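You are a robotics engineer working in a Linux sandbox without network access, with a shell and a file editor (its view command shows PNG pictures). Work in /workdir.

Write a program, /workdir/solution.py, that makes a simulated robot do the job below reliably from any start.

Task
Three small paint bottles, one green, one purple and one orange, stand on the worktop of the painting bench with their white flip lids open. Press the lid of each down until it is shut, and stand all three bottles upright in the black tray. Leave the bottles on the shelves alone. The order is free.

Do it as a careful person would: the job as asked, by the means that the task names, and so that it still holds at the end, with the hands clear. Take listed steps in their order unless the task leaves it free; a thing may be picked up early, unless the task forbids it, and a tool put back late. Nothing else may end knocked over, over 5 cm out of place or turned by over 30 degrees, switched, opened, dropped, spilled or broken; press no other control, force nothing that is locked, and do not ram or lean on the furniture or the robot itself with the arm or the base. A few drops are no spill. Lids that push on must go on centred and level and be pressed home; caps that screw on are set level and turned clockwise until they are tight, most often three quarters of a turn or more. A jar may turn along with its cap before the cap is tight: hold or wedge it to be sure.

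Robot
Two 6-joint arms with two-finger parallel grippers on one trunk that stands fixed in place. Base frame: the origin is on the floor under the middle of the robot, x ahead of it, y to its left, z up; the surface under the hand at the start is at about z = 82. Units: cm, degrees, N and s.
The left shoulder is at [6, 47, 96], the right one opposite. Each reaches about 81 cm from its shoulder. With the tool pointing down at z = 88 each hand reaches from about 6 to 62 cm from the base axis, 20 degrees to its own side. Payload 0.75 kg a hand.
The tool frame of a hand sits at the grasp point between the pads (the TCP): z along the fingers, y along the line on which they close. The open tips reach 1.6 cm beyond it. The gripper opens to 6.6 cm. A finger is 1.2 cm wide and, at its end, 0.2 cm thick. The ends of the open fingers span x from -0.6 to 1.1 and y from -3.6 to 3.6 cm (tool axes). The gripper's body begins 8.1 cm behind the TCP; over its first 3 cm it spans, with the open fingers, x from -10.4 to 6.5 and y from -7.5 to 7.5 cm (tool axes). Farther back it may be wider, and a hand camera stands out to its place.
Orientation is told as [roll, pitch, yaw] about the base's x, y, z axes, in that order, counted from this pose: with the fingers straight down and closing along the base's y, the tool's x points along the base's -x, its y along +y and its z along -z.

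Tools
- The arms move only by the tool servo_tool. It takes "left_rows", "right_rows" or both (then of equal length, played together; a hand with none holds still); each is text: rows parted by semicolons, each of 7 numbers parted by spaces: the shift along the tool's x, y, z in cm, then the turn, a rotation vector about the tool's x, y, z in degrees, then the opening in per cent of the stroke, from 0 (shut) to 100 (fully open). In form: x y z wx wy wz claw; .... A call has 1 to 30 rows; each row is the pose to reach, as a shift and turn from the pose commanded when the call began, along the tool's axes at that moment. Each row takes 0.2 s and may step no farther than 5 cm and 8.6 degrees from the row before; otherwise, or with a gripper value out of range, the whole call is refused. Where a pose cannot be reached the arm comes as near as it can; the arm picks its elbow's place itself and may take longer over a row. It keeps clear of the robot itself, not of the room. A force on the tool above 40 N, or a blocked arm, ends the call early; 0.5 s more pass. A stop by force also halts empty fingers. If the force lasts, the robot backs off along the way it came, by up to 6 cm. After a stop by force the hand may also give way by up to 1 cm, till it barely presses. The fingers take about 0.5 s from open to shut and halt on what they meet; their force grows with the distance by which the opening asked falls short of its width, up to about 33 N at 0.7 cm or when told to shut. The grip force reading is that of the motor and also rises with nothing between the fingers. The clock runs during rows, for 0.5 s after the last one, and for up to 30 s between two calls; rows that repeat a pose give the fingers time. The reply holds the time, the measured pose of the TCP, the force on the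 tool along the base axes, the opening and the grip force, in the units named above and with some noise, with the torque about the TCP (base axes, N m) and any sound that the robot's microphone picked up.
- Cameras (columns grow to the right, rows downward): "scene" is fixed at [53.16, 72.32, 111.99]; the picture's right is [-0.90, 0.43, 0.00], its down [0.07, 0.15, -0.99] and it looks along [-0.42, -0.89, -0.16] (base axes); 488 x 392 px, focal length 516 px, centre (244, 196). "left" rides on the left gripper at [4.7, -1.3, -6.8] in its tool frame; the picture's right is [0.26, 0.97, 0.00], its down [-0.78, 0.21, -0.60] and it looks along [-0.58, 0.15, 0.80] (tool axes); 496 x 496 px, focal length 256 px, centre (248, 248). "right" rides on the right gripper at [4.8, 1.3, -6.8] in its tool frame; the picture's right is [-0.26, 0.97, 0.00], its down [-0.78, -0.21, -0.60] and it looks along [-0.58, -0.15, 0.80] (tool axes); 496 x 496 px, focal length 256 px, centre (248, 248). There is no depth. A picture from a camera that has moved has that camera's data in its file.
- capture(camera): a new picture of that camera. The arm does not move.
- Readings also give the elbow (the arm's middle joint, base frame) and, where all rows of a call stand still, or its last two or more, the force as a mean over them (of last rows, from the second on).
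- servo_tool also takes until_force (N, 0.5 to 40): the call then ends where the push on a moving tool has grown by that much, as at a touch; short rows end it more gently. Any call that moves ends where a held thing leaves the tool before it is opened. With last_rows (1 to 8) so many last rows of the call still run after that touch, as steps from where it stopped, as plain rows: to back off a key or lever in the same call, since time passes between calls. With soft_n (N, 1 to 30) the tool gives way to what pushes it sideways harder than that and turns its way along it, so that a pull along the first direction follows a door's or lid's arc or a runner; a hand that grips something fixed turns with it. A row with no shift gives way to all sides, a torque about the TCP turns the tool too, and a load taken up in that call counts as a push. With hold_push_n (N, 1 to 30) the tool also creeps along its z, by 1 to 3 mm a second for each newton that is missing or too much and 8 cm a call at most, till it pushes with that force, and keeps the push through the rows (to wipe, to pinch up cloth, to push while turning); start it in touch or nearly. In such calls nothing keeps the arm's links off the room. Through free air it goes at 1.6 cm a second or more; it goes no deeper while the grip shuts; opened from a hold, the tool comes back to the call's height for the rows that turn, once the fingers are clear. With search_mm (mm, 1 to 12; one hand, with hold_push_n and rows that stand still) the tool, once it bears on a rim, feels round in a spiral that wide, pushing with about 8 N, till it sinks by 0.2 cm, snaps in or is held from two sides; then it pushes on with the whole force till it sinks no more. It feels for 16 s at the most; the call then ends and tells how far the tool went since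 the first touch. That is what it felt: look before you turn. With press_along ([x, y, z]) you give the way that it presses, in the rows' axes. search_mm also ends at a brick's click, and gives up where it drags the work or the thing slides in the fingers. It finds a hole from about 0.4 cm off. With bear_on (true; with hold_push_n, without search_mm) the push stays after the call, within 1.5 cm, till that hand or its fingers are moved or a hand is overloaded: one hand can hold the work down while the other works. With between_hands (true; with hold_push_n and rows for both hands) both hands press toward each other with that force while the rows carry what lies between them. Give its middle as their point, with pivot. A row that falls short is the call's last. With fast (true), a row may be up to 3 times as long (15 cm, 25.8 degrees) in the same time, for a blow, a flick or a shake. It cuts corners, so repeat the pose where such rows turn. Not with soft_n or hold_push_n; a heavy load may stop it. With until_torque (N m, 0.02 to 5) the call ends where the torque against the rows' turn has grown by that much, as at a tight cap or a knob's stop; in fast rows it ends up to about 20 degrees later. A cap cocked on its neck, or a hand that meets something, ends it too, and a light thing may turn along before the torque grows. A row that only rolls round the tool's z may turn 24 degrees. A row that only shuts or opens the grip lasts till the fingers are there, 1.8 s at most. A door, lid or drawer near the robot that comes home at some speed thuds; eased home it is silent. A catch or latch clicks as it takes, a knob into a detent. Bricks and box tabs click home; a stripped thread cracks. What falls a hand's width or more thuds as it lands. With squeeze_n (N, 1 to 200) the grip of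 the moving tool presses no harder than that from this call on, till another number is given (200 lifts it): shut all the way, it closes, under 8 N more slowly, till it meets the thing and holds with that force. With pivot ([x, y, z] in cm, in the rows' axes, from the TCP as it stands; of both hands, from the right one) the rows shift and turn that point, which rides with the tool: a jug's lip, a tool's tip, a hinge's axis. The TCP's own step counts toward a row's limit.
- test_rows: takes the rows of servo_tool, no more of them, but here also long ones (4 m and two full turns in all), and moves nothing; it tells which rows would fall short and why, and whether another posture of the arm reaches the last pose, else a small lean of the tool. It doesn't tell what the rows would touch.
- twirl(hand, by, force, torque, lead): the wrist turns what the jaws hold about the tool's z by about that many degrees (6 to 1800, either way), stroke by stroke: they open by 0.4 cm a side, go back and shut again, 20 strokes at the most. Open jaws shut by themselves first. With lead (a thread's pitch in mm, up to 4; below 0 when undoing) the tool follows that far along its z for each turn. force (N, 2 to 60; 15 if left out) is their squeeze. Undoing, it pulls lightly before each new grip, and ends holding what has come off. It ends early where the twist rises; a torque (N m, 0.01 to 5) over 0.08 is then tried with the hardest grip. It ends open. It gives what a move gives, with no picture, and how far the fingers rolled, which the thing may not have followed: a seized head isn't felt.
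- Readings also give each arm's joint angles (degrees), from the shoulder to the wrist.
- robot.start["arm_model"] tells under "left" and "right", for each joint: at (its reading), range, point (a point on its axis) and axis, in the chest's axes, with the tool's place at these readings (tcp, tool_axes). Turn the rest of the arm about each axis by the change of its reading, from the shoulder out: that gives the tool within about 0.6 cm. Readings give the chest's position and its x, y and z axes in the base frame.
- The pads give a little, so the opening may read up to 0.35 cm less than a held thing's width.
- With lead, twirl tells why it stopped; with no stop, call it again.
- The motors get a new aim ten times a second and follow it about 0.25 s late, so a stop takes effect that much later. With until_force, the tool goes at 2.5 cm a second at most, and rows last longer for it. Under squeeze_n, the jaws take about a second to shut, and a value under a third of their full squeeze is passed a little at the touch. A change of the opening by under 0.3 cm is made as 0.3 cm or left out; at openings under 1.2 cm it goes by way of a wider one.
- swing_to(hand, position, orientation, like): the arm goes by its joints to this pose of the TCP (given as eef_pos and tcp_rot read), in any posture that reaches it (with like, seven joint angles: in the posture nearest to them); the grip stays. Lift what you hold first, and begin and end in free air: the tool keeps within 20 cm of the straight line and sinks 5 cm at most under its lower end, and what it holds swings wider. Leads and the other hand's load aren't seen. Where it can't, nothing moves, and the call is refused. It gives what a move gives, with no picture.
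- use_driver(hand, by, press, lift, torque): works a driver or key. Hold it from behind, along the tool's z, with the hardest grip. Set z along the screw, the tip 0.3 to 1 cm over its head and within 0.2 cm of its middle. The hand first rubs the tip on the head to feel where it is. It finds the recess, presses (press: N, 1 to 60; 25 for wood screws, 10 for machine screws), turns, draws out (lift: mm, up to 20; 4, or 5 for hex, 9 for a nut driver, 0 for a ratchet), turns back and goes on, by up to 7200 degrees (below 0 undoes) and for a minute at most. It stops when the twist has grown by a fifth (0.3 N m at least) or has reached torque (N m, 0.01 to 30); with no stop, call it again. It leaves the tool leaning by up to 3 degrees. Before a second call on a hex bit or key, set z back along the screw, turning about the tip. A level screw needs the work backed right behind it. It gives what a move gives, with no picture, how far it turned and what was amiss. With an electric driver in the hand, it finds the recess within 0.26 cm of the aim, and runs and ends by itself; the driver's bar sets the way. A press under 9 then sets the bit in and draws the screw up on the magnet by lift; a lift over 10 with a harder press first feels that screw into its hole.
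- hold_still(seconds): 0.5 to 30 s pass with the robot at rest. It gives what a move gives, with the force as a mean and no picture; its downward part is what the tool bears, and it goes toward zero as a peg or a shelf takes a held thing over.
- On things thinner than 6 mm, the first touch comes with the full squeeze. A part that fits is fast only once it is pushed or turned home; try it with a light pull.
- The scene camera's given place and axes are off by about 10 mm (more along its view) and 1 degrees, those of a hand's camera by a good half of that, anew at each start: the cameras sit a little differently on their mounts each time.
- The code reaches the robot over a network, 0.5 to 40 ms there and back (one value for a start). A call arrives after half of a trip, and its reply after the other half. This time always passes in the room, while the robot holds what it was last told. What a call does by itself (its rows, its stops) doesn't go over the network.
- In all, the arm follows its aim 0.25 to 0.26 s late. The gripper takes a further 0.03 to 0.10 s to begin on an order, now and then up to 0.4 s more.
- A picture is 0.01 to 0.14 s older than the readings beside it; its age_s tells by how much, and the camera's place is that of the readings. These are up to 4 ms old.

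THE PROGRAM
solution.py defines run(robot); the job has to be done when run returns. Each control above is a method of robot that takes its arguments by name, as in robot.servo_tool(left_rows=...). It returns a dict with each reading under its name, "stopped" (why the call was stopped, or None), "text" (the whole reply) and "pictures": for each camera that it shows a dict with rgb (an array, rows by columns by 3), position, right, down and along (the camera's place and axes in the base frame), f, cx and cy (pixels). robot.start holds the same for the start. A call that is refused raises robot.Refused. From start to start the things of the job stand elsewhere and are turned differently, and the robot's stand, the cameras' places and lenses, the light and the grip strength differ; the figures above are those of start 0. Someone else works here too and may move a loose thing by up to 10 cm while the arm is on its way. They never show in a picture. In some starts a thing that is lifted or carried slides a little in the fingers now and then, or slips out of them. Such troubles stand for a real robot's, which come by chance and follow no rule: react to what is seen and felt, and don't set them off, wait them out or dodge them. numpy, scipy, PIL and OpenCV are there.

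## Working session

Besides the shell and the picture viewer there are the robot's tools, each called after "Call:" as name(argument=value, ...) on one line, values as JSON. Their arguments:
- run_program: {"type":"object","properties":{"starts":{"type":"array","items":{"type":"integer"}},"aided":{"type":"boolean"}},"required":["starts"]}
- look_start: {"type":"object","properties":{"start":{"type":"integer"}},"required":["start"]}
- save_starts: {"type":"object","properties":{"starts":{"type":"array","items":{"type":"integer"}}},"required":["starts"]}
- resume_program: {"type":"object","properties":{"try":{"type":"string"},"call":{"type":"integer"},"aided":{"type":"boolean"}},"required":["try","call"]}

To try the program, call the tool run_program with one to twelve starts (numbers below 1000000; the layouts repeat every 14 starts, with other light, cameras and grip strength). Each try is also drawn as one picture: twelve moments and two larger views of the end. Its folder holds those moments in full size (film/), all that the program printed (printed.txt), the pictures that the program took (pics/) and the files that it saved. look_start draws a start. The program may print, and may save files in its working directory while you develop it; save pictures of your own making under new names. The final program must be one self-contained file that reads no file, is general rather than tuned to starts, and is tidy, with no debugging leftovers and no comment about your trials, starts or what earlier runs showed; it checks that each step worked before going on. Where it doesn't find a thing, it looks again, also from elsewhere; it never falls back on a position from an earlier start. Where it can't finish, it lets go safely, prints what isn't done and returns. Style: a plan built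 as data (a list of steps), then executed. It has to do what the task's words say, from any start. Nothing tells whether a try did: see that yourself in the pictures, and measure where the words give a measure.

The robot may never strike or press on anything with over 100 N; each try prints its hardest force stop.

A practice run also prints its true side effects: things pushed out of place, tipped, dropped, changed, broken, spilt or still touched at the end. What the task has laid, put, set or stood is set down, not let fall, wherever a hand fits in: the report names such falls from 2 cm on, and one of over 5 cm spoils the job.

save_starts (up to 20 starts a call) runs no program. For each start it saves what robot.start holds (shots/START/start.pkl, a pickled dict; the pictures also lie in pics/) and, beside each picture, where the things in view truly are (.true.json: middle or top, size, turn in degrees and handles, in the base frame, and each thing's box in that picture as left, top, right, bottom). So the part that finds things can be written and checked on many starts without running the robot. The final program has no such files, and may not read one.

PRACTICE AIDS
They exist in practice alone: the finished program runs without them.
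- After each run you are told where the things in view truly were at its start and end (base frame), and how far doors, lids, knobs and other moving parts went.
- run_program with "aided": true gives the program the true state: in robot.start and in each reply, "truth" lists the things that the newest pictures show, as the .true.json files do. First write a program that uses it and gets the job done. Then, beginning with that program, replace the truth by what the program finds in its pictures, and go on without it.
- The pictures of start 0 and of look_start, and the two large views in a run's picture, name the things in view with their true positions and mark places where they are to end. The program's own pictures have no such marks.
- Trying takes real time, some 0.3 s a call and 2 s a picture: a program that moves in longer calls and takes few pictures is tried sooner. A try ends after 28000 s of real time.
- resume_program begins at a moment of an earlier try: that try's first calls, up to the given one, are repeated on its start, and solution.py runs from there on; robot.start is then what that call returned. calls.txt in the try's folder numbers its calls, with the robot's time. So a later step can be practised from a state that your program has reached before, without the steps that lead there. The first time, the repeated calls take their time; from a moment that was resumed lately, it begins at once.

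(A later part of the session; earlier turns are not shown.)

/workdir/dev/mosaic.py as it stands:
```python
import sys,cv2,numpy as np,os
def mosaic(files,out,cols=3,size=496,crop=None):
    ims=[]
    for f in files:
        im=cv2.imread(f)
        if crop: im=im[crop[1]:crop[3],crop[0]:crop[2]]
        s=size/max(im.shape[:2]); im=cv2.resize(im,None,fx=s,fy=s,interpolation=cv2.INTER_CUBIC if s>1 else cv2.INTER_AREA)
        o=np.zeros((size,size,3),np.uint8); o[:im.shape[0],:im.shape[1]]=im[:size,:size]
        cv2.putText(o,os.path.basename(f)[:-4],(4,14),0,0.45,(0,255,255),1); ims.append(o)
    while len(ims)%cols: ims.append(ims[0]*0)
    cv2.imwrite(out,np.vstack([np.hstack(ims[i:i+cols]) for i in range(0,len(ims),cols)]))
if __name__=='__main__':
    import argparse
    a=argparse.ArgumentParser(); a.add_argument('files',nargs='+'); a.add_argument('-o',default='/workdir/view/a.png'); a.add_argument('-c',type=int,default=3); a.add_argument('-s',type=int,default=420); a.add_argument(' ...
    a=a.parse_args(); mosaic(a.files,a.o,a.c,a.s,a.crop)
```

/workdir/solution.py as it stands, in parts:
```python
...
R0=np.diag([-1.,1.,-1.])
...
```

```bash
cd /workdir; cat > dev/core.py <<'E'
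import math

import cv2
import numpy as np
from scipy.optimize import least_squares
from scipy.spatial.transform import Rotation

UP = np.array([0.0, 0.0, 1.0])
TOOL_DOWN = np.diag([-1.0, 1.0, -1.0])
FULL_OPENING = 6.6
TIP = 1.6                       # the fingertips lie this far beyond the TCP


class Trouble(Exception):
    """A step could not be carried out."""


def unit(v):
    return v / np.linalg.norm(v)


def turn(vector):
    """Matrix of a rotation vector given in degrees."""
    return Rotation.from_rotvec(vector, degrees=True).as_matrix()


def turn_of(matrix):
    return Rotation.from_matrix(matrix).as_rotvec(degrees=True)


def heading(angle):
    return np.array([math.cos(math.radians(angle)), math.sin(math.radians(angle)), 0.0])


def angle_of(v):
    return math.degrees(math.atan2(v[1], v[0]))


def wrap(angle):
    return (angle + 180.0) % 360.0 - 180.0


def tool_axes(yaw, pitch=0.0, roll=0.0):
    return Rotation.from_euler("xyz", [roll, pitch, yaw], degrees=True).as_matrix() @ TOOL_DOWN


# ---------------------------------------------------------------- the arms

class Kinematics:
    """Forward and inverse kinematics from the robot's own arm model."""

    JOINTS = [0, 1, 3, 4, 5, 6]

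    def __init__(self, model, chest):
        self.home = np.array(model["at"])[self.JOINTS]
        self.limits = np.array(model["range"])[self.JOINTS]
        self.points = np.array(model["point"])[self.JOINTS] + chest
        self.axes = np.array([unit(np.array(model["axis"][j])) for j in self.JOINTS])
        self.tcp = np.array(model["tcp"]) + chest
        self.tool = Rotation.from_matrix(np.array(model["tool_axes"]).T).as_matrix()

    def chain(self, q):
        rot, shift, axes, points = np.eye(3), np.zeros(3), [], []
        for axis, point, step in zip(self.axes, self.points, turn(self.axes * (q - self.home)[:, None])):
            axes.append(rot @ axis)
            points.append(rot @ point + shift)
            shift = shift + rot @ (point - step @ point)
            rot = rot @ step
        return rot @ self.tcp + shift, rot @ self.tool, np.array(axes), np.array(points)

    def pose(self, q):
        return self.chain(q)[:2]

    def jacobian(self, q):
        p, _, axes, points = self.chain(q)
        return np.vstack([np.cross(axes, p - points).T, axes.T])

    def solve(self, p, rot, seed):
        """Joint angles near the seed that give the pose, or None."""
        q = np.array(seed, float)
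        for _ in range(40):
            at, at_rot, axes, points = self.chain(q)
            jac = np.vstack([np.cross(axes, at - points).T / 20, axes.T])
            error = np.r_[(p - at) / 20, np.radians(turn_of(rot @ at_rot.T))]
            if np.abs(error).max() < 1e-4:
                return q
            step = np.degrees(np.linalg.solve(jac.T @ jac + 1e-5 * np.eye(6), jac.T @ error))
            q += step / max(1.0, np.abs(step).max() / 20)
        return None

    def posture(self, p, rot):
        """The elbow-up posture for a pose, with the last joint within half a turn of its middle."""
        bearing = angle_of(p - self.points[0])
        waist = bearing * self.axes[0][2]
        roll = wrap(angle_of(rot[:, 1]) - 90.0 - bearing) * np.sign(self.axes[5][2] * -self.tool[2, 2])
        q = self.solve(p, rot, [waist, 10.0, 85.0, 0.0, 85.0, roll])
        if q is not None:
            q[5] = wrap(q[5])
        return q

    def margin(self, q):
        """Degrees left to the nearest joint limit or to the wrist's singular posture."""
        if q is None:
            return -1.0
        return min((q - self.limits[:, 0]).min(), (self.limits[:, 1] - q).min(), q[4] - 8.0, q[2] - 8.0)


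class Arm:
    """One arm. Each joint trails its command by a friction lag, which is led in every row."""

    def __init__(self, robot, side):
        self.robot, self.side = robot, side
        self.kin = Kinematics(robot.start["arm_model"][side], np.array(robot.start["chest position"]))
        self.read(robot.start)
        self.opening = FULL_OPENING
        self.forget_command()

    def read(self, reply):
        self.reply = reply
        self.p = np.array(reply[self.side + "_eef_pos"])
        roll, pitch, yaw = reply[self.side + "_tcp_rot"]
        self.rot = tool_axes(yaw, pitch, roll)
        self.width = reply[self.side + "_gripper_width"]
        angles = np.array(reply[self.side + "_joint angles"])[Kinematics.JOINTS]
        exact = self.kin.solve(self.p, self.rot, angles)
        self.q = angles if exact is None else exact

    def lag_range(self, q):
        """Each joint's lag (reading minus command) when it turns forwards and when it turns back."""
        lever = -self.kin.jacobian(q)[2, 1]
        return (np.array([-0.2, -1.55 + 0.031 * lever, -0.68, -0.15, 0.3, -0.2]),
                np.array([0.2, max(-1.15 + 0.075 * lever, 0.4), 0.15, 0.15, 0.87, 0.2]))

    def forget_command(self):
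        self.command = self.q - np.mean(self.lag_range(self.q), axis=0)

    def follow(self, poses, opening=None, rest=1, free=True, extra=None, **options):
        """Play a list of poses, then rest for some rows. Returns why it stopped early, or None."""
        if opening is not None:
            self.opening = opening
        q, lag, commands = self.q, self.q - self.command, []
        sure = np.zeros(6)
        for k, (p, rot) in enumerate(poses):
            new = self.kin.solve(p, rot, q)
            if self.kin.margin(new) < 0:
                raise Trouble("a pose is out of the %s arm's reach" % self.side)
            low, high = self.lag_range(new)
            step = new - q
            lag = np.clip(lag - 10 * step, np.minimum(low, np.where(step > 0, low, lag)),
                          np.maximum(high, np.where(step < 0, high, lag)))
            sure = np.where(sure * step >= 0, sure + step, step)
            q = new
            commands.append(q - lag + (0 if extra is None else extra[k]))
        stopped = self.send(commands + [commands[-1]] * rest, **options)
        if free and not stopped:
            self.command = self.command + 0.7 * (np.abs(sure) > 0.4) * (self.q - q)
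        return stopped

    def send(self, commands, **options):
        rows, last = [], self.command
        for command in commands:
            (a, a_rot), (b, b_rot) = self.kin.pose(last), self.kin.pose(command)
            parts = max(1, math.ceil(max(np.linalg.norm(b - a) / 4.5, np.linalg.norm(turn_of(a_rot.T @ b_rot)) / 8.0)))
            rows += [last + (command - last) * (k + 1) / parts for k in range(parts)]
            last = command
        claw = 100 * self.opening / FULL_OPENING
        for first in range(0, len(rows), 22):
            p0, rot0 = self.kin.pose(self.command)
            text = []
            for row in rows[first:first + 22]:
                p, rot = self.kin.pose(row)
                text.append(" ".join("%.3f" % v for v in [*rot0.T @ (p - p0), *turn_of(rot0.T @ rot), claw]))
            self.read(self.robot.servo_tool(**{self.side + "_rows": "; ".join(text)}, **options))
            self.command = row
            if self.reply["stopped"]:
                self.forget_command()
                return self.reply["stopped"]
        return None

    def line(self, p, rot, step=2.5):
        """Poses along a straight line; the orientation goes the way that the joints allow."""
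        end = self.kin.posture(p, rot)
        if self.kin.margin(end) < 0:
            raise Trouble("a pose is out of the %s arm's reach" % self.side)
        swing = np.linalg.norm(turn_of(self.rot.T @ rot))
        wide = swing > 60 or abs(end[5] - self.q[5]) > 120
        count = max(1, math.ceil(max(np.linalg.norm(p - self.p) / step, swing / 7.0, wide * abs(end[5] - self.q[5]) / 7.0)))
        poses = []
        for share in np.arange(1, count + 1) / count:
            between = (self.kin.pose(self.q + share * (end - self.q))[1] if wide
                       else self.rot @ turn(share * turn_of(self.rot.T @ rot)))
            poses.append((self.p + share * (p - self.p), between))
        return poses

    def move(self, p, rot=None, step=2.5, within=None, **options):
        """Go straight to a pose; with 'within' (cm), correct until the readings are that near."""
        rot = self.rot if rot is None else rot
        stopped = self.follow(self.line(p, rot, step), **options)
        for _ in range(3):
            if stopped or within is None or np.linalg.norm(self.p - p) < within:
                break
            stopped = self.follow([(p, rot)], **options)
        return stopped

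    def grip(self, opening, rest=4, **options):
        self.opening = opening
        self.send([self.command] * rest, **options)
E
cat > dev/dbg.py <<'E'

import pickle as _pk
_LOG=[]; _out=open('log.txt','w')
def log(*a):
    _out.write(' '.join(str(np.round(x,2)) if isinstance(x,(np.ndarray,float,np.floating)) else str(x) for x in a)+'\n'); _out.flush()
def truth_near(r,b,rad=6):
    s=''
    for t in r.get('truth',[]):
        if ('lid' in t['name'] or 'bottle' in t['name']) and np.hypot(*(np.array(t['centre'][:2])-b[:2]))<rad:
            s+=f" lid {t['now']}" if 'lid' in t['name'] else f" bottle {t['centre']} tilt {t['tilt']} yaw {t['yaw']}"
    return s
def sound(r):
    return [l for l in r['text'].split('\n') if 'sound' in l or 'click' in l or 'thud' in l or 'hear' in l]
_PICS=[]
def snap(arm,tag,cam=None):
    r=arm.robot.capture(camera=cam or arm.side); pic=r['pictures'][cam or arm.side]
    _PICS.append(dict(tag=tag,side=arm.side,cam=cam or arm.side,pic=pic,p=arm.p.copy(),rot=arm.rot.copy(),width=arm.width,q=arm.q.copy(),truth=r.get('truth')))
    return r
def dump(): _pk.dump(_PICS,open('pics.pkl','wb'))
E
cat > dev/e4.py <<'E'
def run(robot):
    L=Arm(robot,'left'); Rr=Arm(robot,'right')
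    Rr.move(np.array([28,-35,108.]),tool_axes(0))
    for b,ang,end in [(np.array([32.4,27.7,91.1]),-6,45),(np.array([38.3,13.9,91.1]),-48,55)]:
        u=heading(ang); hinge=b+1.3*u; c=hinge+0.57*u+1.22*UP
        def st(tag,want=None): log(tag,L.reply['time'],'err',L.p-want if want is not None else L.p,'rot',L.reply['left_tcp_rot'],'f',L.reply['left_contact_force'],'w',L.width,truth_near(L.reply,b),sound(L.reply),L.reply['stopped'])
        R=tool_axes(ang,25); p=c-1.0*R[:,2]
        L.move(p+[0,0,10],R); snap(L,'hi'); st('hi',p+[0,0,10])
        L.move(p-3*R[:,2],R,within=0.1,opening=4.6); snap(L,'pre'); st('pre',p-3*R[:,2])
        L.move(p,R,step=1,within=0.1); snap(L,'at'); st('at',p)
        L.grip(0,squeeze_n=15); snap(L,'pinched'); st('pinched',p)
        ax=np.cross(UP,u); p0,R0=L.p,L.rot
        angs=np.linspace(0,100-end,16)[1:]
        for k in range(3):
            poses=[(hinge+turn(-a*ax)@(p0-hinge)-0.25*UP*min(1,a/8),turn(-a*ax)@R0) for a in angs[5*k:5*k+5]]
            L.follow(poses,free=False); st('fold',poses[-1][0])
        snap(L,'folded'); snap(L,'folded','scene')
        L.grip(4.6); st('open')
        L.move(L.p+2.0*UP-2*L.rot[:,2],step=1); snap(L,'off'); st('off')
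        R=tool_axes(ang)
        def pt(th,s=1.7,t=0.7): th=math.radians(th); return hinge-u*(s*math.cos(th)-t*math.sin(th))+UP*(s*math.sin(th)+t*math.cos(th))+TIP*UP
        L.move(pt(end)+2.5*UP,R,opening=0,within=0.1); snap(L,'prepress'); st('prepress',pt(end)+2.5*UP)
        L.move(pt(end)+0.5*UP,R,step=0.7); st('a',pt(end)+0.5*UP)
        for th in (end-15,end-30,0):
            L.move(pt(th),R,step=0.2,free=False); st('arc',pt(th))
        snap(L,'down')
        Jt=L.kin.jacobian(L.q); c0=L.command.copy(); cp,cR=L.kin.pose(c0)
        for d in (0.4,0.8,1.2,1.6,2.0):
            L.send([L.kin.solve(cp-d*UP,cR,c0)]*3); st(f'press{d}',pt(0)); log('    lag',L.q-L.command,'m',L.reply['left_moment'])
            if sound(L.reply): break
        snap(L,'pressed')
        L.move(L.p+4*UP,R,step=0.7,opening=0); st('up'); L.grip(6.6); snap(L,'closed')
        L.move(L.p+6*UP,R)
    dump()
E
cat dev/core.py dev/dbg.py dev/e4.py > solution.py
```

```text
(no output)
```

Call:
run_program(starts=[0], aided=true)

```text
start 0: the program crashed; ended at 41 s after 39 calls; force stops 0; side effects: none; picture: runs/005_start0/film.png
truly, at the start (base frame, cm): flip lid middle [39.6, 12.5, 92.4], turned to 100.0 degrees (shut 0.0, open 150.0); settled paint bottle middle [38.3, 13.9, 86.5], turned -138.0 degrees; block tray top [37.9, -8.9, 82.4], turned -90.0 degrees; flip lid middle [36.9, -31.5, 92.4], turned to 100.0 degrees (shut 0.0, open 150.0); settled paint bottle middle [36.9, -33.4, 86.5], turned 1.0 degrees; flip lid middle [34.3, 27.5, 92.4], turned to 100.0 degrees (shut 0.0, open 150.0); settled paint bottle middle [32.4, 27.7, 86.5], turned -96.0 degrees; soil block tray middle [37.9, -8.9, 83.2], turned -90.0 degrees; medium clay pot middle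 [59.5, -16.0, 87.3], turned 148.0 degrees; wide paint brush middle [53.8, 3.7, 83.1], turned 0.0 degrees; wide paint brush middle [56.5, 3.5, 83.1], turned 0.0 degrees; wide paint brush middle [59.2, 3.3, 83.1], turned 0.0 degrees; ceramic brush rest middle [58.0, 4.5, 82.3], turned -90.0 degrees; blue paint jar middle [57.0, 20.0, 84.6], turned -90.0 degrees; wide paint brush middle [61.9, 3.1, 83.1], turned 0.0 degrees; banded clay pot middle [61.0, -30.0, 87.3], turned -91.0 degrees
truly, at the end (base frame, cm): flip lid middle [39.6, 12.5, 92.4], turned to 100.0 degrees (shut 0.0, open 150.0); settled paint bottle middle [38.3, 13.9, 86.5], turned -138.0 degrees; block tray top [37.9, -8.9, 82.4], turned -90.0 degrees; flip lid middle [36.9, -31.5, 92.4], turned to 100.0 degrees (shut 0.0, open 150.0); settled paint bottle middle [36.9, -33.4, 86.5], turned 1.0 degrees; flip lid middle [32.5, 28.2, 91.6], turned to -0.0 degrees (shut 0.0, open 150.0); settled paint bottle middle [32.5, 28.2, 86.5], turned -94.0 degrees; yellow paint jar middle [57.0, 27.5, 84.6], turned -90.0 degrees; red paint jar middle [57.0, 35.0, 84.6], turned -90.0 degrees; blue paint jar middle [57.0, 20.0, 84.6], turned -90.0 degrees; soil block tray middle [37.9, -8.9, 83.2], turned -90.0 degrees; wide paint brush middle [53.8, 3.7, 83.1], turned 0.0 degrees; river pebble middle [57.0, -41.9, 83.1], turned 104.0 degrees; banded clay pot middle [61.0, -30.0, 87.3], turned -91.0 degrees; wide paint brush middle [56.5, 3.5, 83.1], turned 0.0 degrees; ceramic brush rest middle [58.0, 4.5, 82.3], turned -90.0 degrees
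truly, parts that move: flip lid turns from 0 (shut) to 150 (open) degrees: 100 at the start, 100 to 100 on the way, 100 at the end; flip lid turns from 0 (shut) to 150 (open) degrees: 100 at the start, 100 to 100 on the way, 100 at the end; flip lid turns from 0 (shut) to 150 (open) degrees: 100 at the start, 100 to 100 on the way, 100 at the end; markers drawer slides from 0 (shut) to 330 (open) mm: 0 at the start, 0 to 0 on the way, 0 at the end; banding wheel speed dial turns from 0 (shut) to 140 (open) degrees: 0 at the start, 0 to 0 on the way, 0 at the end; flip lid turns from 0 (shut) to 150 (open) degrees: 100.3 at the start, 100.3 to 100.3 on the way, 100.3 at the end; flip lid turns from 0 (shut) to 150 (open) degrees: 81.8 at the start, 81.8 to 81.8 on the way, 81.8 at the end; flip lid turns from 0 (shut) to 150 (open) degrees: 62.7 at the start, 62.7 to 62.7 on the way, 62.7 at the end
Traceback (most recent call last):
  File "solution.py", line 234, in run
    L.move(p+[0,0,10],R); snap(L,'hi'); st('hi',p+[0,0,10])
    ~~~~~~^^^^^^^^^^^^^^
  File "solution.py", line 198, in move
    stopped = self.follow(self.line(p, rot, step), **options)
                          ~~~~~~~~~^^^^^^^^^^^^^^
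  File "solution.py", line 184, in line
    raise Trouble("a pose is out of the %s arm's reach" % self.side)
<run_path>.Trouble: a pose is out of the left arm's reach
```

```bash
cd /workdir; d=$(ls -d runs/* | tail -1); echo $d; cat $d/log.txt
```

```text
runs/005_start0
hi 4.7 err [-0.01  0.02 -0.1 ] rot [-0.1, 25.3, -5.9] f [-13.4, 5.5, -5.3] w 6.6  lid 100.0 bottle [32.4, 27.7, 86.5] tilt 0 yaw -96.0 [] None
pre 7.8 err [ 0.03  0.02 -0.08] rot [-0.1, 25.0, -6.1] f [-0.5, 1.1, -7.3] w 4.59  lid 100.0 bottle [32.4, 27.7, 86.5] tilt 0 yaw -96.0 [] None
at 11.0 err [ 0.03 -0.03  0.  ] rot [-0.1, 24.9, -6.0] f [15.1, -8.2, -1.2] w 4.59  lid 100.0 bottle [32.4, 27.7, 86.5] tilt 0 yaw -96.0 [] None
pinched 13.5 err [0.09 0.06 0.01] rot [0.2, 24.8, -5.8] f [6.1, -3.3, 0.4] w 2.45  lid 100.3 bottle [32.4, 27.8, 86.6] tilt 0 yaw -96.0 [] None
fold 15.3 err [-0.05 -0.12  0.39] rot [-0.1, 6.3, -5.9] f [14.0, -7.4, 2.0] w 2.45  lid 81.8 bottle [32.4, 27.8, 86.6] tilt 0 yaw -96.0 [] None
fold 17.0 err [-0.04 -0.21  0.55] rot [-0.6, -12.5, -5.7] f [9.9, -8.3, 3.3] w 2.45  lid 62.7 bottle [32.4, 27.9, 86.6] tilt 0 yaw -95.0 [] None
fold 18.7 err [-0.06 -0.22  0.64] rot [-0.9, -30.5, -5.7] f [8.9, -8.4, 1.6] w 2.45  lid 44.2 bottle [32.5, 28.2, 86.6] tilt 0 yaw -94.0 [] None
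open 20.2 err [32.41 27.66 93.5 ] rot [-0.8, -30.4, -5.6] f [7.6, -7.5, 0.4] w 4.56  lid 44.2 bottle [32.5, 28.2, 86.5] tilt 0 yaw -94.0 [] None
off 21.8 err [31.14 27.73 97.64] rot [-1.1, -30.5, -5.7] f [4.2, -0.4, -10.0] w 4.56  lid 44.2 bottle [32.5, 28.2, 86.5] tilt 0 yaw -94.0 [] None
prepress 24.5 err [-0.02  0.07 -0.04] rot [0.3, 0.0, -6.2] f [11.3, -6.2, -0.4] w 0.0  lid 44.2 bottle [32.5, 28.2, 86.5] tilt 0 yaw -94.0 [] None
a 25.8 err [0.1  0.06 0.04] rot [-0.1, 0.0, -5.4] f [-0.4, -0.9, 7.1] w 0.0  lid 29.9 bottle [32.8, 28.2, 86.6] tilt 3 yaw -94.0 [] None
arc 27.5 err [ 0.01  0.01 -0.14] rot [0.2, 0.0, -5.8] f [9.3, -4.2, 2.6] w 0.0  lid 0.1 bottle [32.5, 28.2, 86.5] tilt 0 yaw -94.0 ['heard: click'] None
arc 28.8 err [ 0.08  0.06 -0.09] rot [0.2, -0.1, -6.1] f [12.2, -7.1, 0.3] w 0.0  lid 0.1 bottle [32.5, 28.2, 86.5] tilt 0 yaw -94.0 [] None
arc 30.1 err [0.18 0.05 0.21] rot [-0.1, -0.7, -6.1] f [11.5, -6.4, 4.0] w 0.0  lid -0.0 bottle [32.5, 28.2, 86.6] tilt 0 yaw -94.0 [] None
press0.4 31.3 err [0.18 0.04 0.2 ] rot [-0.5, -1.3, -6.0] f [9.8, -5.7, 8.8] w 0.0  lid -0.0 bottle [32.5, 28.2, 86.6] tilt 0 yaw -94.0 [] None
    lag [-0.3   0.16 -0.61 -0.4   0.55 -0.2 ] m [0.28, 0.35, -0.02]
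press0.8 32.4 err [ 0.21 -0.    0.19] rot [-0.8, -1.7, -6.0] f [7.3, -3.5, 14.3] w 0.0  lid -0.0 bottle [32.5, 28.2, 86.5] tilt 0 yaw -94.0 [] None
    lag [-0.31 -0.39 -0.78 -0.34  0.77 -0.24] m [0.35, 0.47, -0.06]
press1.2 33.5 err [ 0.26 -0.06  0.18] rot [-1.1, -2.1, -6.0] f [4.5, -3.2, 19.5] w 0.0  lid -0.0 bottle [32.5, 28.2, 86.6] tilt 1 yaw -94.0 [] None
    lag [-0.31 -0.9  -1.   -0.28  1.   -0.27] m [0.34, 0.53, -0.04]
press1.6 34.6 err [ 0.31 -0.18  0.21] rot [-1.5, -2.6, -6.0] f [3.5, -2.3, 25.7] w 0.0  lid -0.0 bottle [32.5, 28.1, 86.6] tilt 1 yaw -94.0 [] None
    lag [-0.25 -1.47 -1.22 -0.18  1.16 -0.26] m [0.37, 0.64, -0.03]
press2.0 35.7 err [ 0.36 -0.36  0.21] rot [-1.9, -3.0, -6.0] f [3.5, -3.4, 31.9] w 0.0  lid -0.0 bottle [32.6, 28.0, 86.6] tilt 3 yaw -94.0 [] None
    lag [-0.13 -1.91 -1.54 -0.03  1.37 -0.23] m [0.37, 0.77, -0.08]
up 37.7 err [32.55 27.43 97.72] rot [0.0, -0.6, -6.1] f [1.1, 1.0, -7.4] w 0.0  lid -0.0 bottle [32.5, 28.2, 86.5] tilt 0 yaw -94.0 [] None
```

```bash
cd /workdir/runs/005_start0/pics; ls *.png | tr '\n' ' '; python3 ../../../dev/mosaic.py $(ls 0*_left.png | tail -n +2) -c 4 -s 390 --crop 130 20 390 280
```

```text
000_left.png 000_right.png 000_scene.png 003_left.png 008_left.png 012_left.png 015_left.png 020_left.png 021_scene.png 024_left.png 028_left.png 034_left.png 041_left.png 044_left.png 
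```

View /workdir/view/a.png

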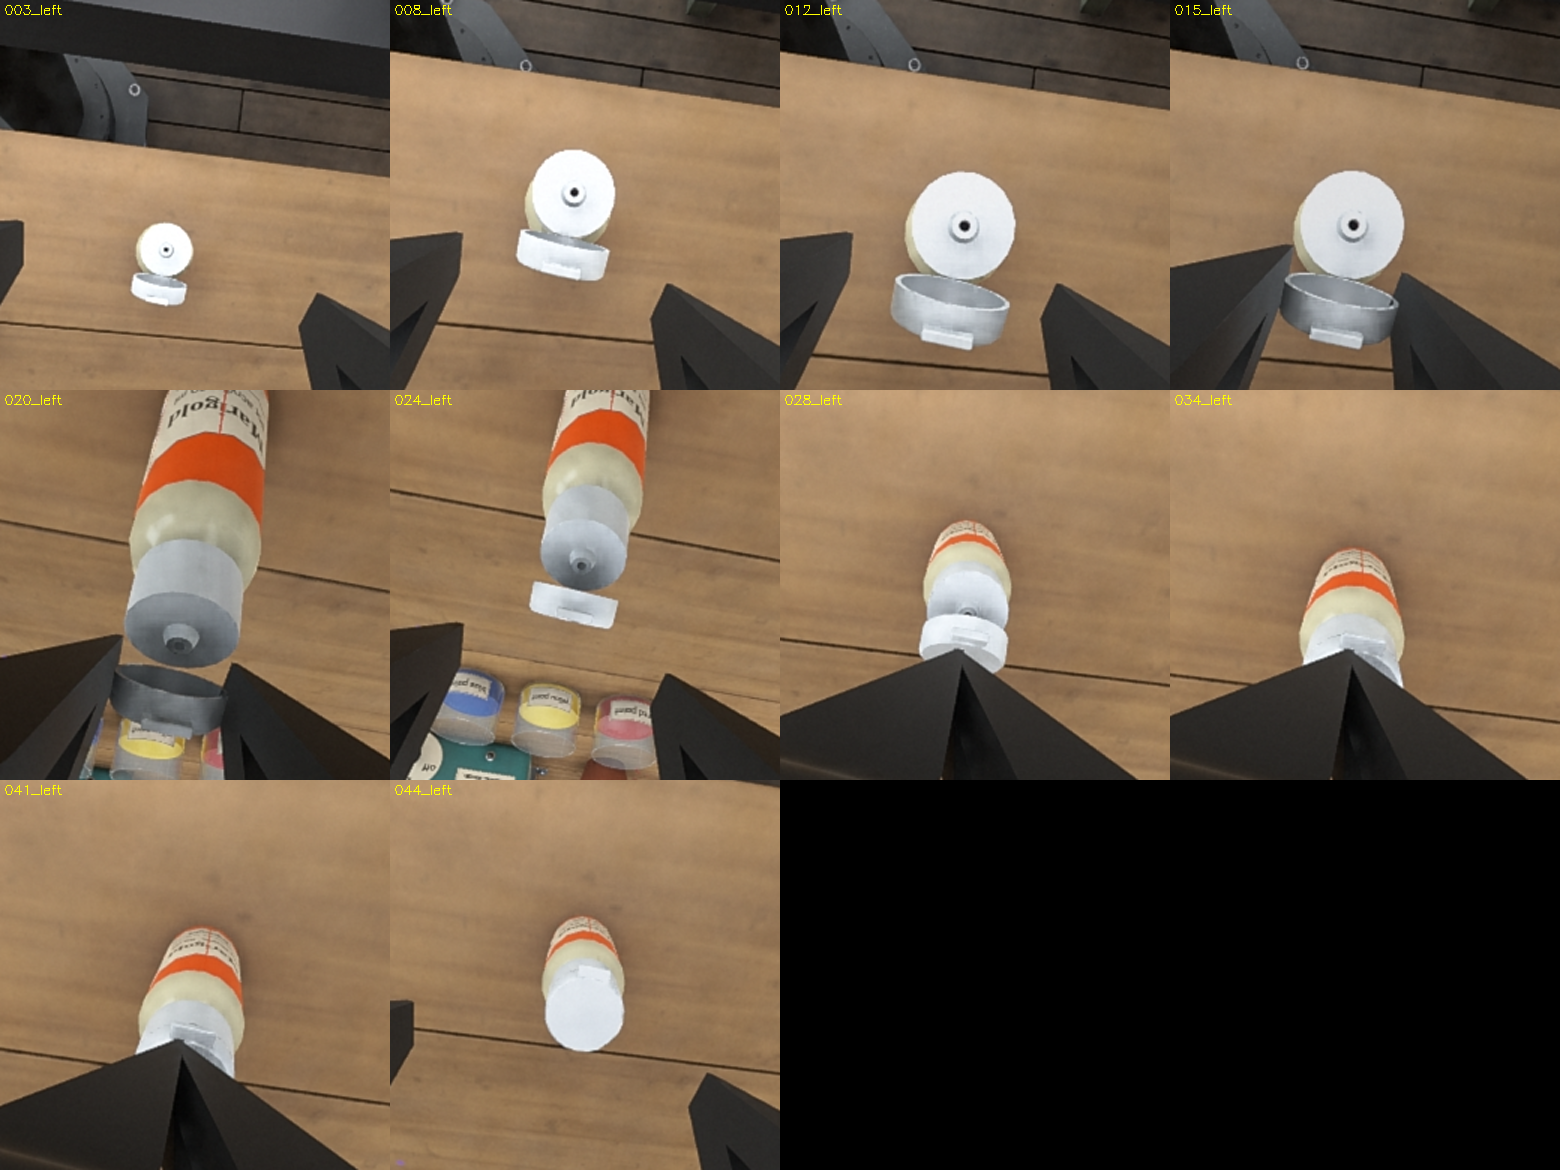

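```bash
cd /workdir; cat > /tmp/reach.py <<'E'
import sys; sys.path.insert(0,'/workdir/dev')
from core import *
import pickle,time
st=pickle.load(open('shots/0/start.pkl','rb'))
K=Kinematics(st['arm_model']['left'],np.array([0,0,96.]))
t=time.time()
for xy in [(30,30),(29,5),(38,14),(43,6),(50,14),(50,40),(45,0),(55,10)]:
    print(xy,'dist',round(np.hypot(xy[0]-6,xy[1]-47)))
    line=''
    for ang in range(-180,180,30):
        u=heading(ang); best=None
        for a0 in (25,20,30,15,35,10,40,5,45,0,50,-5,55,-10,60,-20,70):
            ok=[]
            for flip in (0,1):
                m=1e9
                for a,dz in ((a0,4),(a0,0),(a0-25,0),(a0-50,0),(a0-50,3)):
                    R=tool_axes(ang,a) if not flip else tool_axes(ang+180,-a)
                    p=np.array([*xy,92.3])+1.5*u-(1+dz)*R[:,2]
                    m=min(m,K.margin(K.posture(p,R)))
                    if m<3: break
                ok.append(m>3)
            if any(ok): best=(a0,''.join(c for c,o in zip('FB',ok) if o)); break
        line+=f' {ang}:{best[0]}{best[1]}' if best else f' {ang}:--'
    print('   ',line)
print(time.time()-t)
for xy in [(30,30),(38,14),(43,6),(50,14),(38,0),(38,-10),(35,-15),(30,-15)]:
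    out=[]
    for z in (89,95,100,105,112):
        b=angle_of(np.array(xy)-[6,47]); 
        out.append(next((l for l in range(0,70,5) if K.margin(K.posture(np.array([*xy,z]),tool_axes(b,-l)))>3),None))
    print(xy,'lean needed',out)
E
python3 /tmp/reach.py
```

```text
(30, 30) dist 29
     -180:25FB -150:25FB -120:25FB -90:25FB -60:25FB -30:25F 0:25FB 30:25FB 60:25FB 90:25FB 120:25FB 150:25B
(29, 5) dist 48
     -180:25FB -150:25FB -120:25FB -90:20FB -60:15F -30:20FB 0:25FB 30:25FB 60:25FB 90:25FB 120:25B 150:25FB
(38, 14) dist 46
     -180:25FB -150:25FB -120:25FB -90:25FB -60:20FB -30:20FB 0:25FB 30:25FB 60:25FB 90:25FB 120:25FB 150:25FB
(43, 6) dist 55
     -180:40FB -150:25FB -120:5FB -90:0FB -60:0FB -30:0FB 0:0FB 30:10FB 60:35FB 90:40F 120:45FB 150:45FB
(50, 14) dist 55
     -180:40FB -150:35FB -120:20FB -90:0FB -60:0FB -30:-10F 0:0FB 30:5FB 60:25FB 90:40FB 120:45FB 150:45B
(50, 40) dist 45
     -180:25B -150:25FB -120:25FB -90:25FB -60:25FB -30:25FB 0:25F 30:25FB 60:25FB 90:25FB 120:25FB 150:25FB
(45, 0) dist 61
     -180:70FB -150:-- -120:-- -90:-20FB -60:-20FB -30:-20FB 0:-20FB 30:-- 60:-- 90:60FB 120:60FB 150:60FB
(55, 10) dist 61
     -180:60FB -150:-- -120:-- -90:-- -60:-20FB -30:-20FB 0:-20FB 30:-- 60:-- 90:70FB 120:60FB 150:70FB
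16.454509973526
(30, 30) lean needed [0, 0, 0, 0, 0]
(38, 14) lean needed [0, 0, 0, 0, 0]
(43, 6) lean needed [0, 0, 0, 10, 20]
(50, 14) lean needed [0, 0, 0, 10, 20]
(38, 0) lean needed [0, 0, 5, 15, 25]
(38, -10) lean needed [20, 25, 30, 35, 45]
(35, -15) lean needed [30, 35, 35, 45, 50]
(30, -15) lean needed [25, 25, 30, 40, 45]
```

```bash
cd /workdir; python3 - <<'E'
s=open('dev/core.py').read()
a=s.index('def turn(vector)'); b=s.index('def turn_of')
s=s[:a]+'''def turn(vector):
    """Matrix of a rotation vector given in degrees."""
    return cv2.Rodrigues(np.radians(np.asarray(vector, float)))[0]


'''+s[b:]
s=s.replace('''    return Rotation.from_euler("xyz", [roll, pitch, yaw], degrees=True).as_matrix() @ TOOL_DOWN
''','''    return turn([0, 0, yaw]) @ turn([0, pitch, 0]) @ turn([roll, 0, 0]) @ TOOL_DOWN


def angle_about(axis, a, b):
    """The angle about an axis that takes a to b."""
    return math.degrees(math.atan2(np.linalg.det([axis, a, b]), a @ b - (a @ axis) * (b @ axis)))
''')
a=s.index('class Kinematics'); b=s.index('class Arm')
s=s[:a]+'''class Kinematics:
    """Forward and closed-form inverse kinematics from the robot's own arm model."""

    JOINTS = [0, 1, 3, 4, 5, 6]

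    def __init__(self, model, chest):
        self.home = np.array(model["at"])[self.JOINTS]
        self.limits = np.array(model["range"])[self.JOINTS]
        self.points = np.array(model["point"])[self.JOINTS] + chest
        self.axes = np.array([unit(np.array(model["axis"][j])) for j in self.JOINTS])
        self.tcp = np.array(model["tcp"]) + chest
        self.tool = Rotation.from_matrix(np.array(model["tool_axes"]).T).as_matrix()
        self.shoulder, elbow, wrist = self.points[[1, 2, 4]]
        self.upper, self.fore = np.linalg.norm(elbow - self.shoulder), np.linalg.norm(wrist - elbow)
        self.hand = self.tool.T @ (self.tcp - wrist)
        self.home_triangle = self.triangle(wrist)

    def triangle(self, wrist):
        """Bearing, elevation of the upper arm and angle at the elbow that put the wrist there."""
        v = wrist - self.shoulder
        a, b, d = self.upper, self.fore, np.linalg.norm(v)
        if not abs(a - b) + 1 < d < a + b:
            return None
        rise = math.asin(v[2] / d) + math.acos((a * a + d * d - b * b) / (2 * a * d))
        return np.degrees([math.atan2(v[1], v[0]), rise, math.acos((a * a + b * b - d * d) / (2 * a * b))])

    def chain(self, q):
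        rot, shift, axes, points = np.eye(3), np.zeros(3), [], []
        for axis, point, angle in zip(self.axes, self.points, q - self.home):
            axes.append(rot @ axis)
            points.append(rot @ point + shift)
            step = turn(axis * angle)
            shift = shift + rot @ (point - step @ point)
            rot = rot @ step
        return rot @ self.tcp + shift, rot @ self.tool, np.array(axes), np.array(points)

    def pose(self, q):
        return self.chain(q)[:2]

    def jacobian(self, q):
        p, _, axes, points = self.chain(q)
        return np.vstack([np.cross(axes, p - points).T, axes.T])

    def solve(self, p, rot, near=None):
        """Joint angles (elbow up) for a pose, or None; the last joint keeps to the turn of 'near'."""
        triangle = self.triangle(p - rot @ self.hand)
        if triangle is None:
            return None
        axes, change = self.axes, np.zeros(6)
        change[:3] = wrap(triangle - self.home_triangle) * [axes[0][2], -1, -1]
        rest = (turn(axes[0] * change[0]) @ turn(axes[1] * (change[1] + change[2]))).T @ rot @ self.tool.T
        last = rest @ axes[5]
        bend = math.degrees(math.acos(np.clip(axes[3] @ last, -1, 1)) - math.acos(axes[3] @ axes[5]))
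        change[4] = bend * np.sign(angle_about(axes[4], axes[3], axes[5]))
        bent = turn(axes[4] * change[4])
        change[3] = angle_about(axes[3], bent @ axes[5], last)
        change[5] = angle_about(axes[5], axes[4], (turn(axes[3] * change[3]) @ bent).T @ rest @ axes[4])
        q = self.home + change
        middle = 0.0 if near is None else near[5]
        q[5] = middle + wrap(q[5] - middle)
        return q

    def margin(self, q):
        """Degrees left to the nearest joint limit or singular posture."""
        if q is None:
            return -1.0
        return min((q - self.limits[:, 0]).min(), (self.limits[:, 1] - q).min(), q[4] - 8.0, q[2] - 14.0)


'''+s[b:]
s=s.replace('self.kin.posture(p, rot)','self.kin.solve(p, rot)')
open('dev/core.py','w').write(s)
E
cat > /tmp/t.py <<'E'
import sys; sys.path.insert(0,'/workdir/dev')
from core import *
import pickle,time
np.set_printoptions(precision=3,suppress=True)
rng=np.random.default_rng(0)
for s in (0,3,11):
  st=pickle.load(open(f'shots/{s}/start.pkl','rb'))
  for side in ('left','right'):
    K=Kinematics(st['arm_model'][side],np.array(st['chest position'])); E=[]
    t=time.time()
    for _ in range(300):
        q=rng.uniform([-30,-20,20,-60,20,-170],[80,50,120,60,120,170]); p,R=K.pose(q); s_=K.solve(p,R); a,b=K.pose(s_)
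        E.append(np.r_[s_-q,np.linalg.norm(a-p)])
    print(s,side,np.abs(E).max(0),(time.time()-t)/300, K.pose(np.array([30,10,80,0,90,30.]))[0])
E
python3 /tmp/t.py
```

```text
0 left [180.222   5.023   0.171 189.101   7.129  13.231   0.015] 0.0006774560610453287 [ 41.562  26.453 104.544]
0 right [180.083   1.663   0.044 179.471  13.879   5.649   0.009] 0.0006759611765543619 [ 41.574 -26.476 104.544]
3 left [0.086 0.033 0.07  0.078 0.03  0.045 0.014] 0.0006641292572021484 [ 41.565  26.455 104.525]
3 right [179.874   6.332   0.171 179.246   7.377   8.756   0.02 ] 0.0006734673182169596 [ 41.573 -26.475 104.523]
11 left [0.714 0.148 0.297 0.764 0.093 0.16  0.02 ] 0.0006688364346822103 [ 41.582  26.466 104.534]
11 right [179.985   4.48    0.066 183.94    8.817   5.604   0.005] 0.0006710529327392578 [ 41.596 -26.459 104.541]
```

```bash
cd /workdir; cat > dev/e5.py <<'E'
def cam_in_tool(arm):
    pic=arm.robot.start['pictures'][arm.side]; p=np.array(arm.robot.start[arm.side+'_eef_pos']); r=arm.robot.start[arm.side+'_tcp_rot']; R=tool_axes(r[2],r[1],r[0])
    return R.T@(pic['position']-p), R.T@np.array([pic['right'],pic['down'],pic['along']]).T
def transit(arm,p,R,**kw):
    if arm.p[2]<98.5: arm.move(np.array([*arm.p[:2],99.0]))
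    via=np.array([*p[:2],max(p[2],99.0)])
    q=arm.kin.solve(via,R)
    n=max(1,math.ceil(max(np.linalg.norm(via-arm.p)/3,np.abs(q-arm.q).max()/7)))
    poses=[arm.kin.pose(arm.q+(q-arm.q)*k/n) for k in range(1,n+1)]
    poses=[(np.array([a[0],a[1],max(a[2],98.8)]),b) for a,b in poses]
    poses+= [(via+(p-via)*k/2,R) for k in (1,2)] if p[2]<99 else []
    arm.follow(poses,rest=2,**kw)
def run(robot):
    A={'left':Arm(robot,'left'),'right':Arm(robot,'right')}
    T=robot.start['truth']
    bs=[t for t in T if 'bottle' in t['name'] and t['centre'][2]<88 and abs(t['centre'][1])<60]
    rng=np.random.default_rng(int(robot.start['left_eef_pos'][0]*100))
    sg={'left':1,'right':-1}
    for s in A: transit(A[s],np.array([30,45*sg[s],110.]),tool_axes(0))
    for s,arm in A.items():
        cp,cR=cam_in_tool(arm)
        transit(arm,np.array([27,22*sg[s],113.]),tool_axes(0,-10)); snap(arm,'surveyA')
        transit(arm,np.array([36,26*sg[s],112.]),tool_axes(0,-20)); snap(arm,'surveyB')
        for t in bs:
            b=np.array([*t['centre'][:2],91.1])
            if b[1]*sg[s]<0: continue
            ang=t['yaw']+90; u=heading(ang); c=b+1.9*u+1.22*UP; bear=angle_of(b-arm.kin.shoulder)
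            def ok(p,R): return arm.kin.margin(arm.kin.solve(p,R))>4 and arm.kin.margin(arm.kin.solve(np.array([*p[:2],max(p[2],99)]),R))>2
            def do(tag,p,R):
                try:
                    transit(arm,p,R); snap(arm,tag); _PICS[-1]['bottle']=t; log(tag,arm.p-p,arm.q,arm.reply['stopped'])
                except Trouble as e: log(tag,'trouble',e)
            for lean in (0,10,20):
                R=tool_axes(bear,-lean); d=R@cR@unit(np.array([0,-0.42,1])); p=b-17*d-R@cp+rng.normal(0,0.8,3)*[1,1,0.3]
                if ok(p,R): do('look',p,R); break
            for flip in (0,1):
                for a0 in (25,15,35,5,45,-5):
                    R=tool_axes(ang+180*flip+rng.normal(0,4),a0*(1-2*flip)); p=c-4.5*R[:,2]+rng.normal(0,0.2,3)
                    if ok(p,R): do('pre'+'FB'[flip],p,R); break
            R=tool_axes(bear+rng.uniform(-20,20),-rng.uniform(10,35)); p=b+[0,0,5.5]-1.5*R[:,2]
            if ok(p,R): do('side',p,R)
        transit(arm,np.array([30,45*sg[s],110.]),tool_axes(0))
    dump()
E
cat dev/core.py dev/dbg.py dev/e5.py > solution.py
```

```text
(no output)
```

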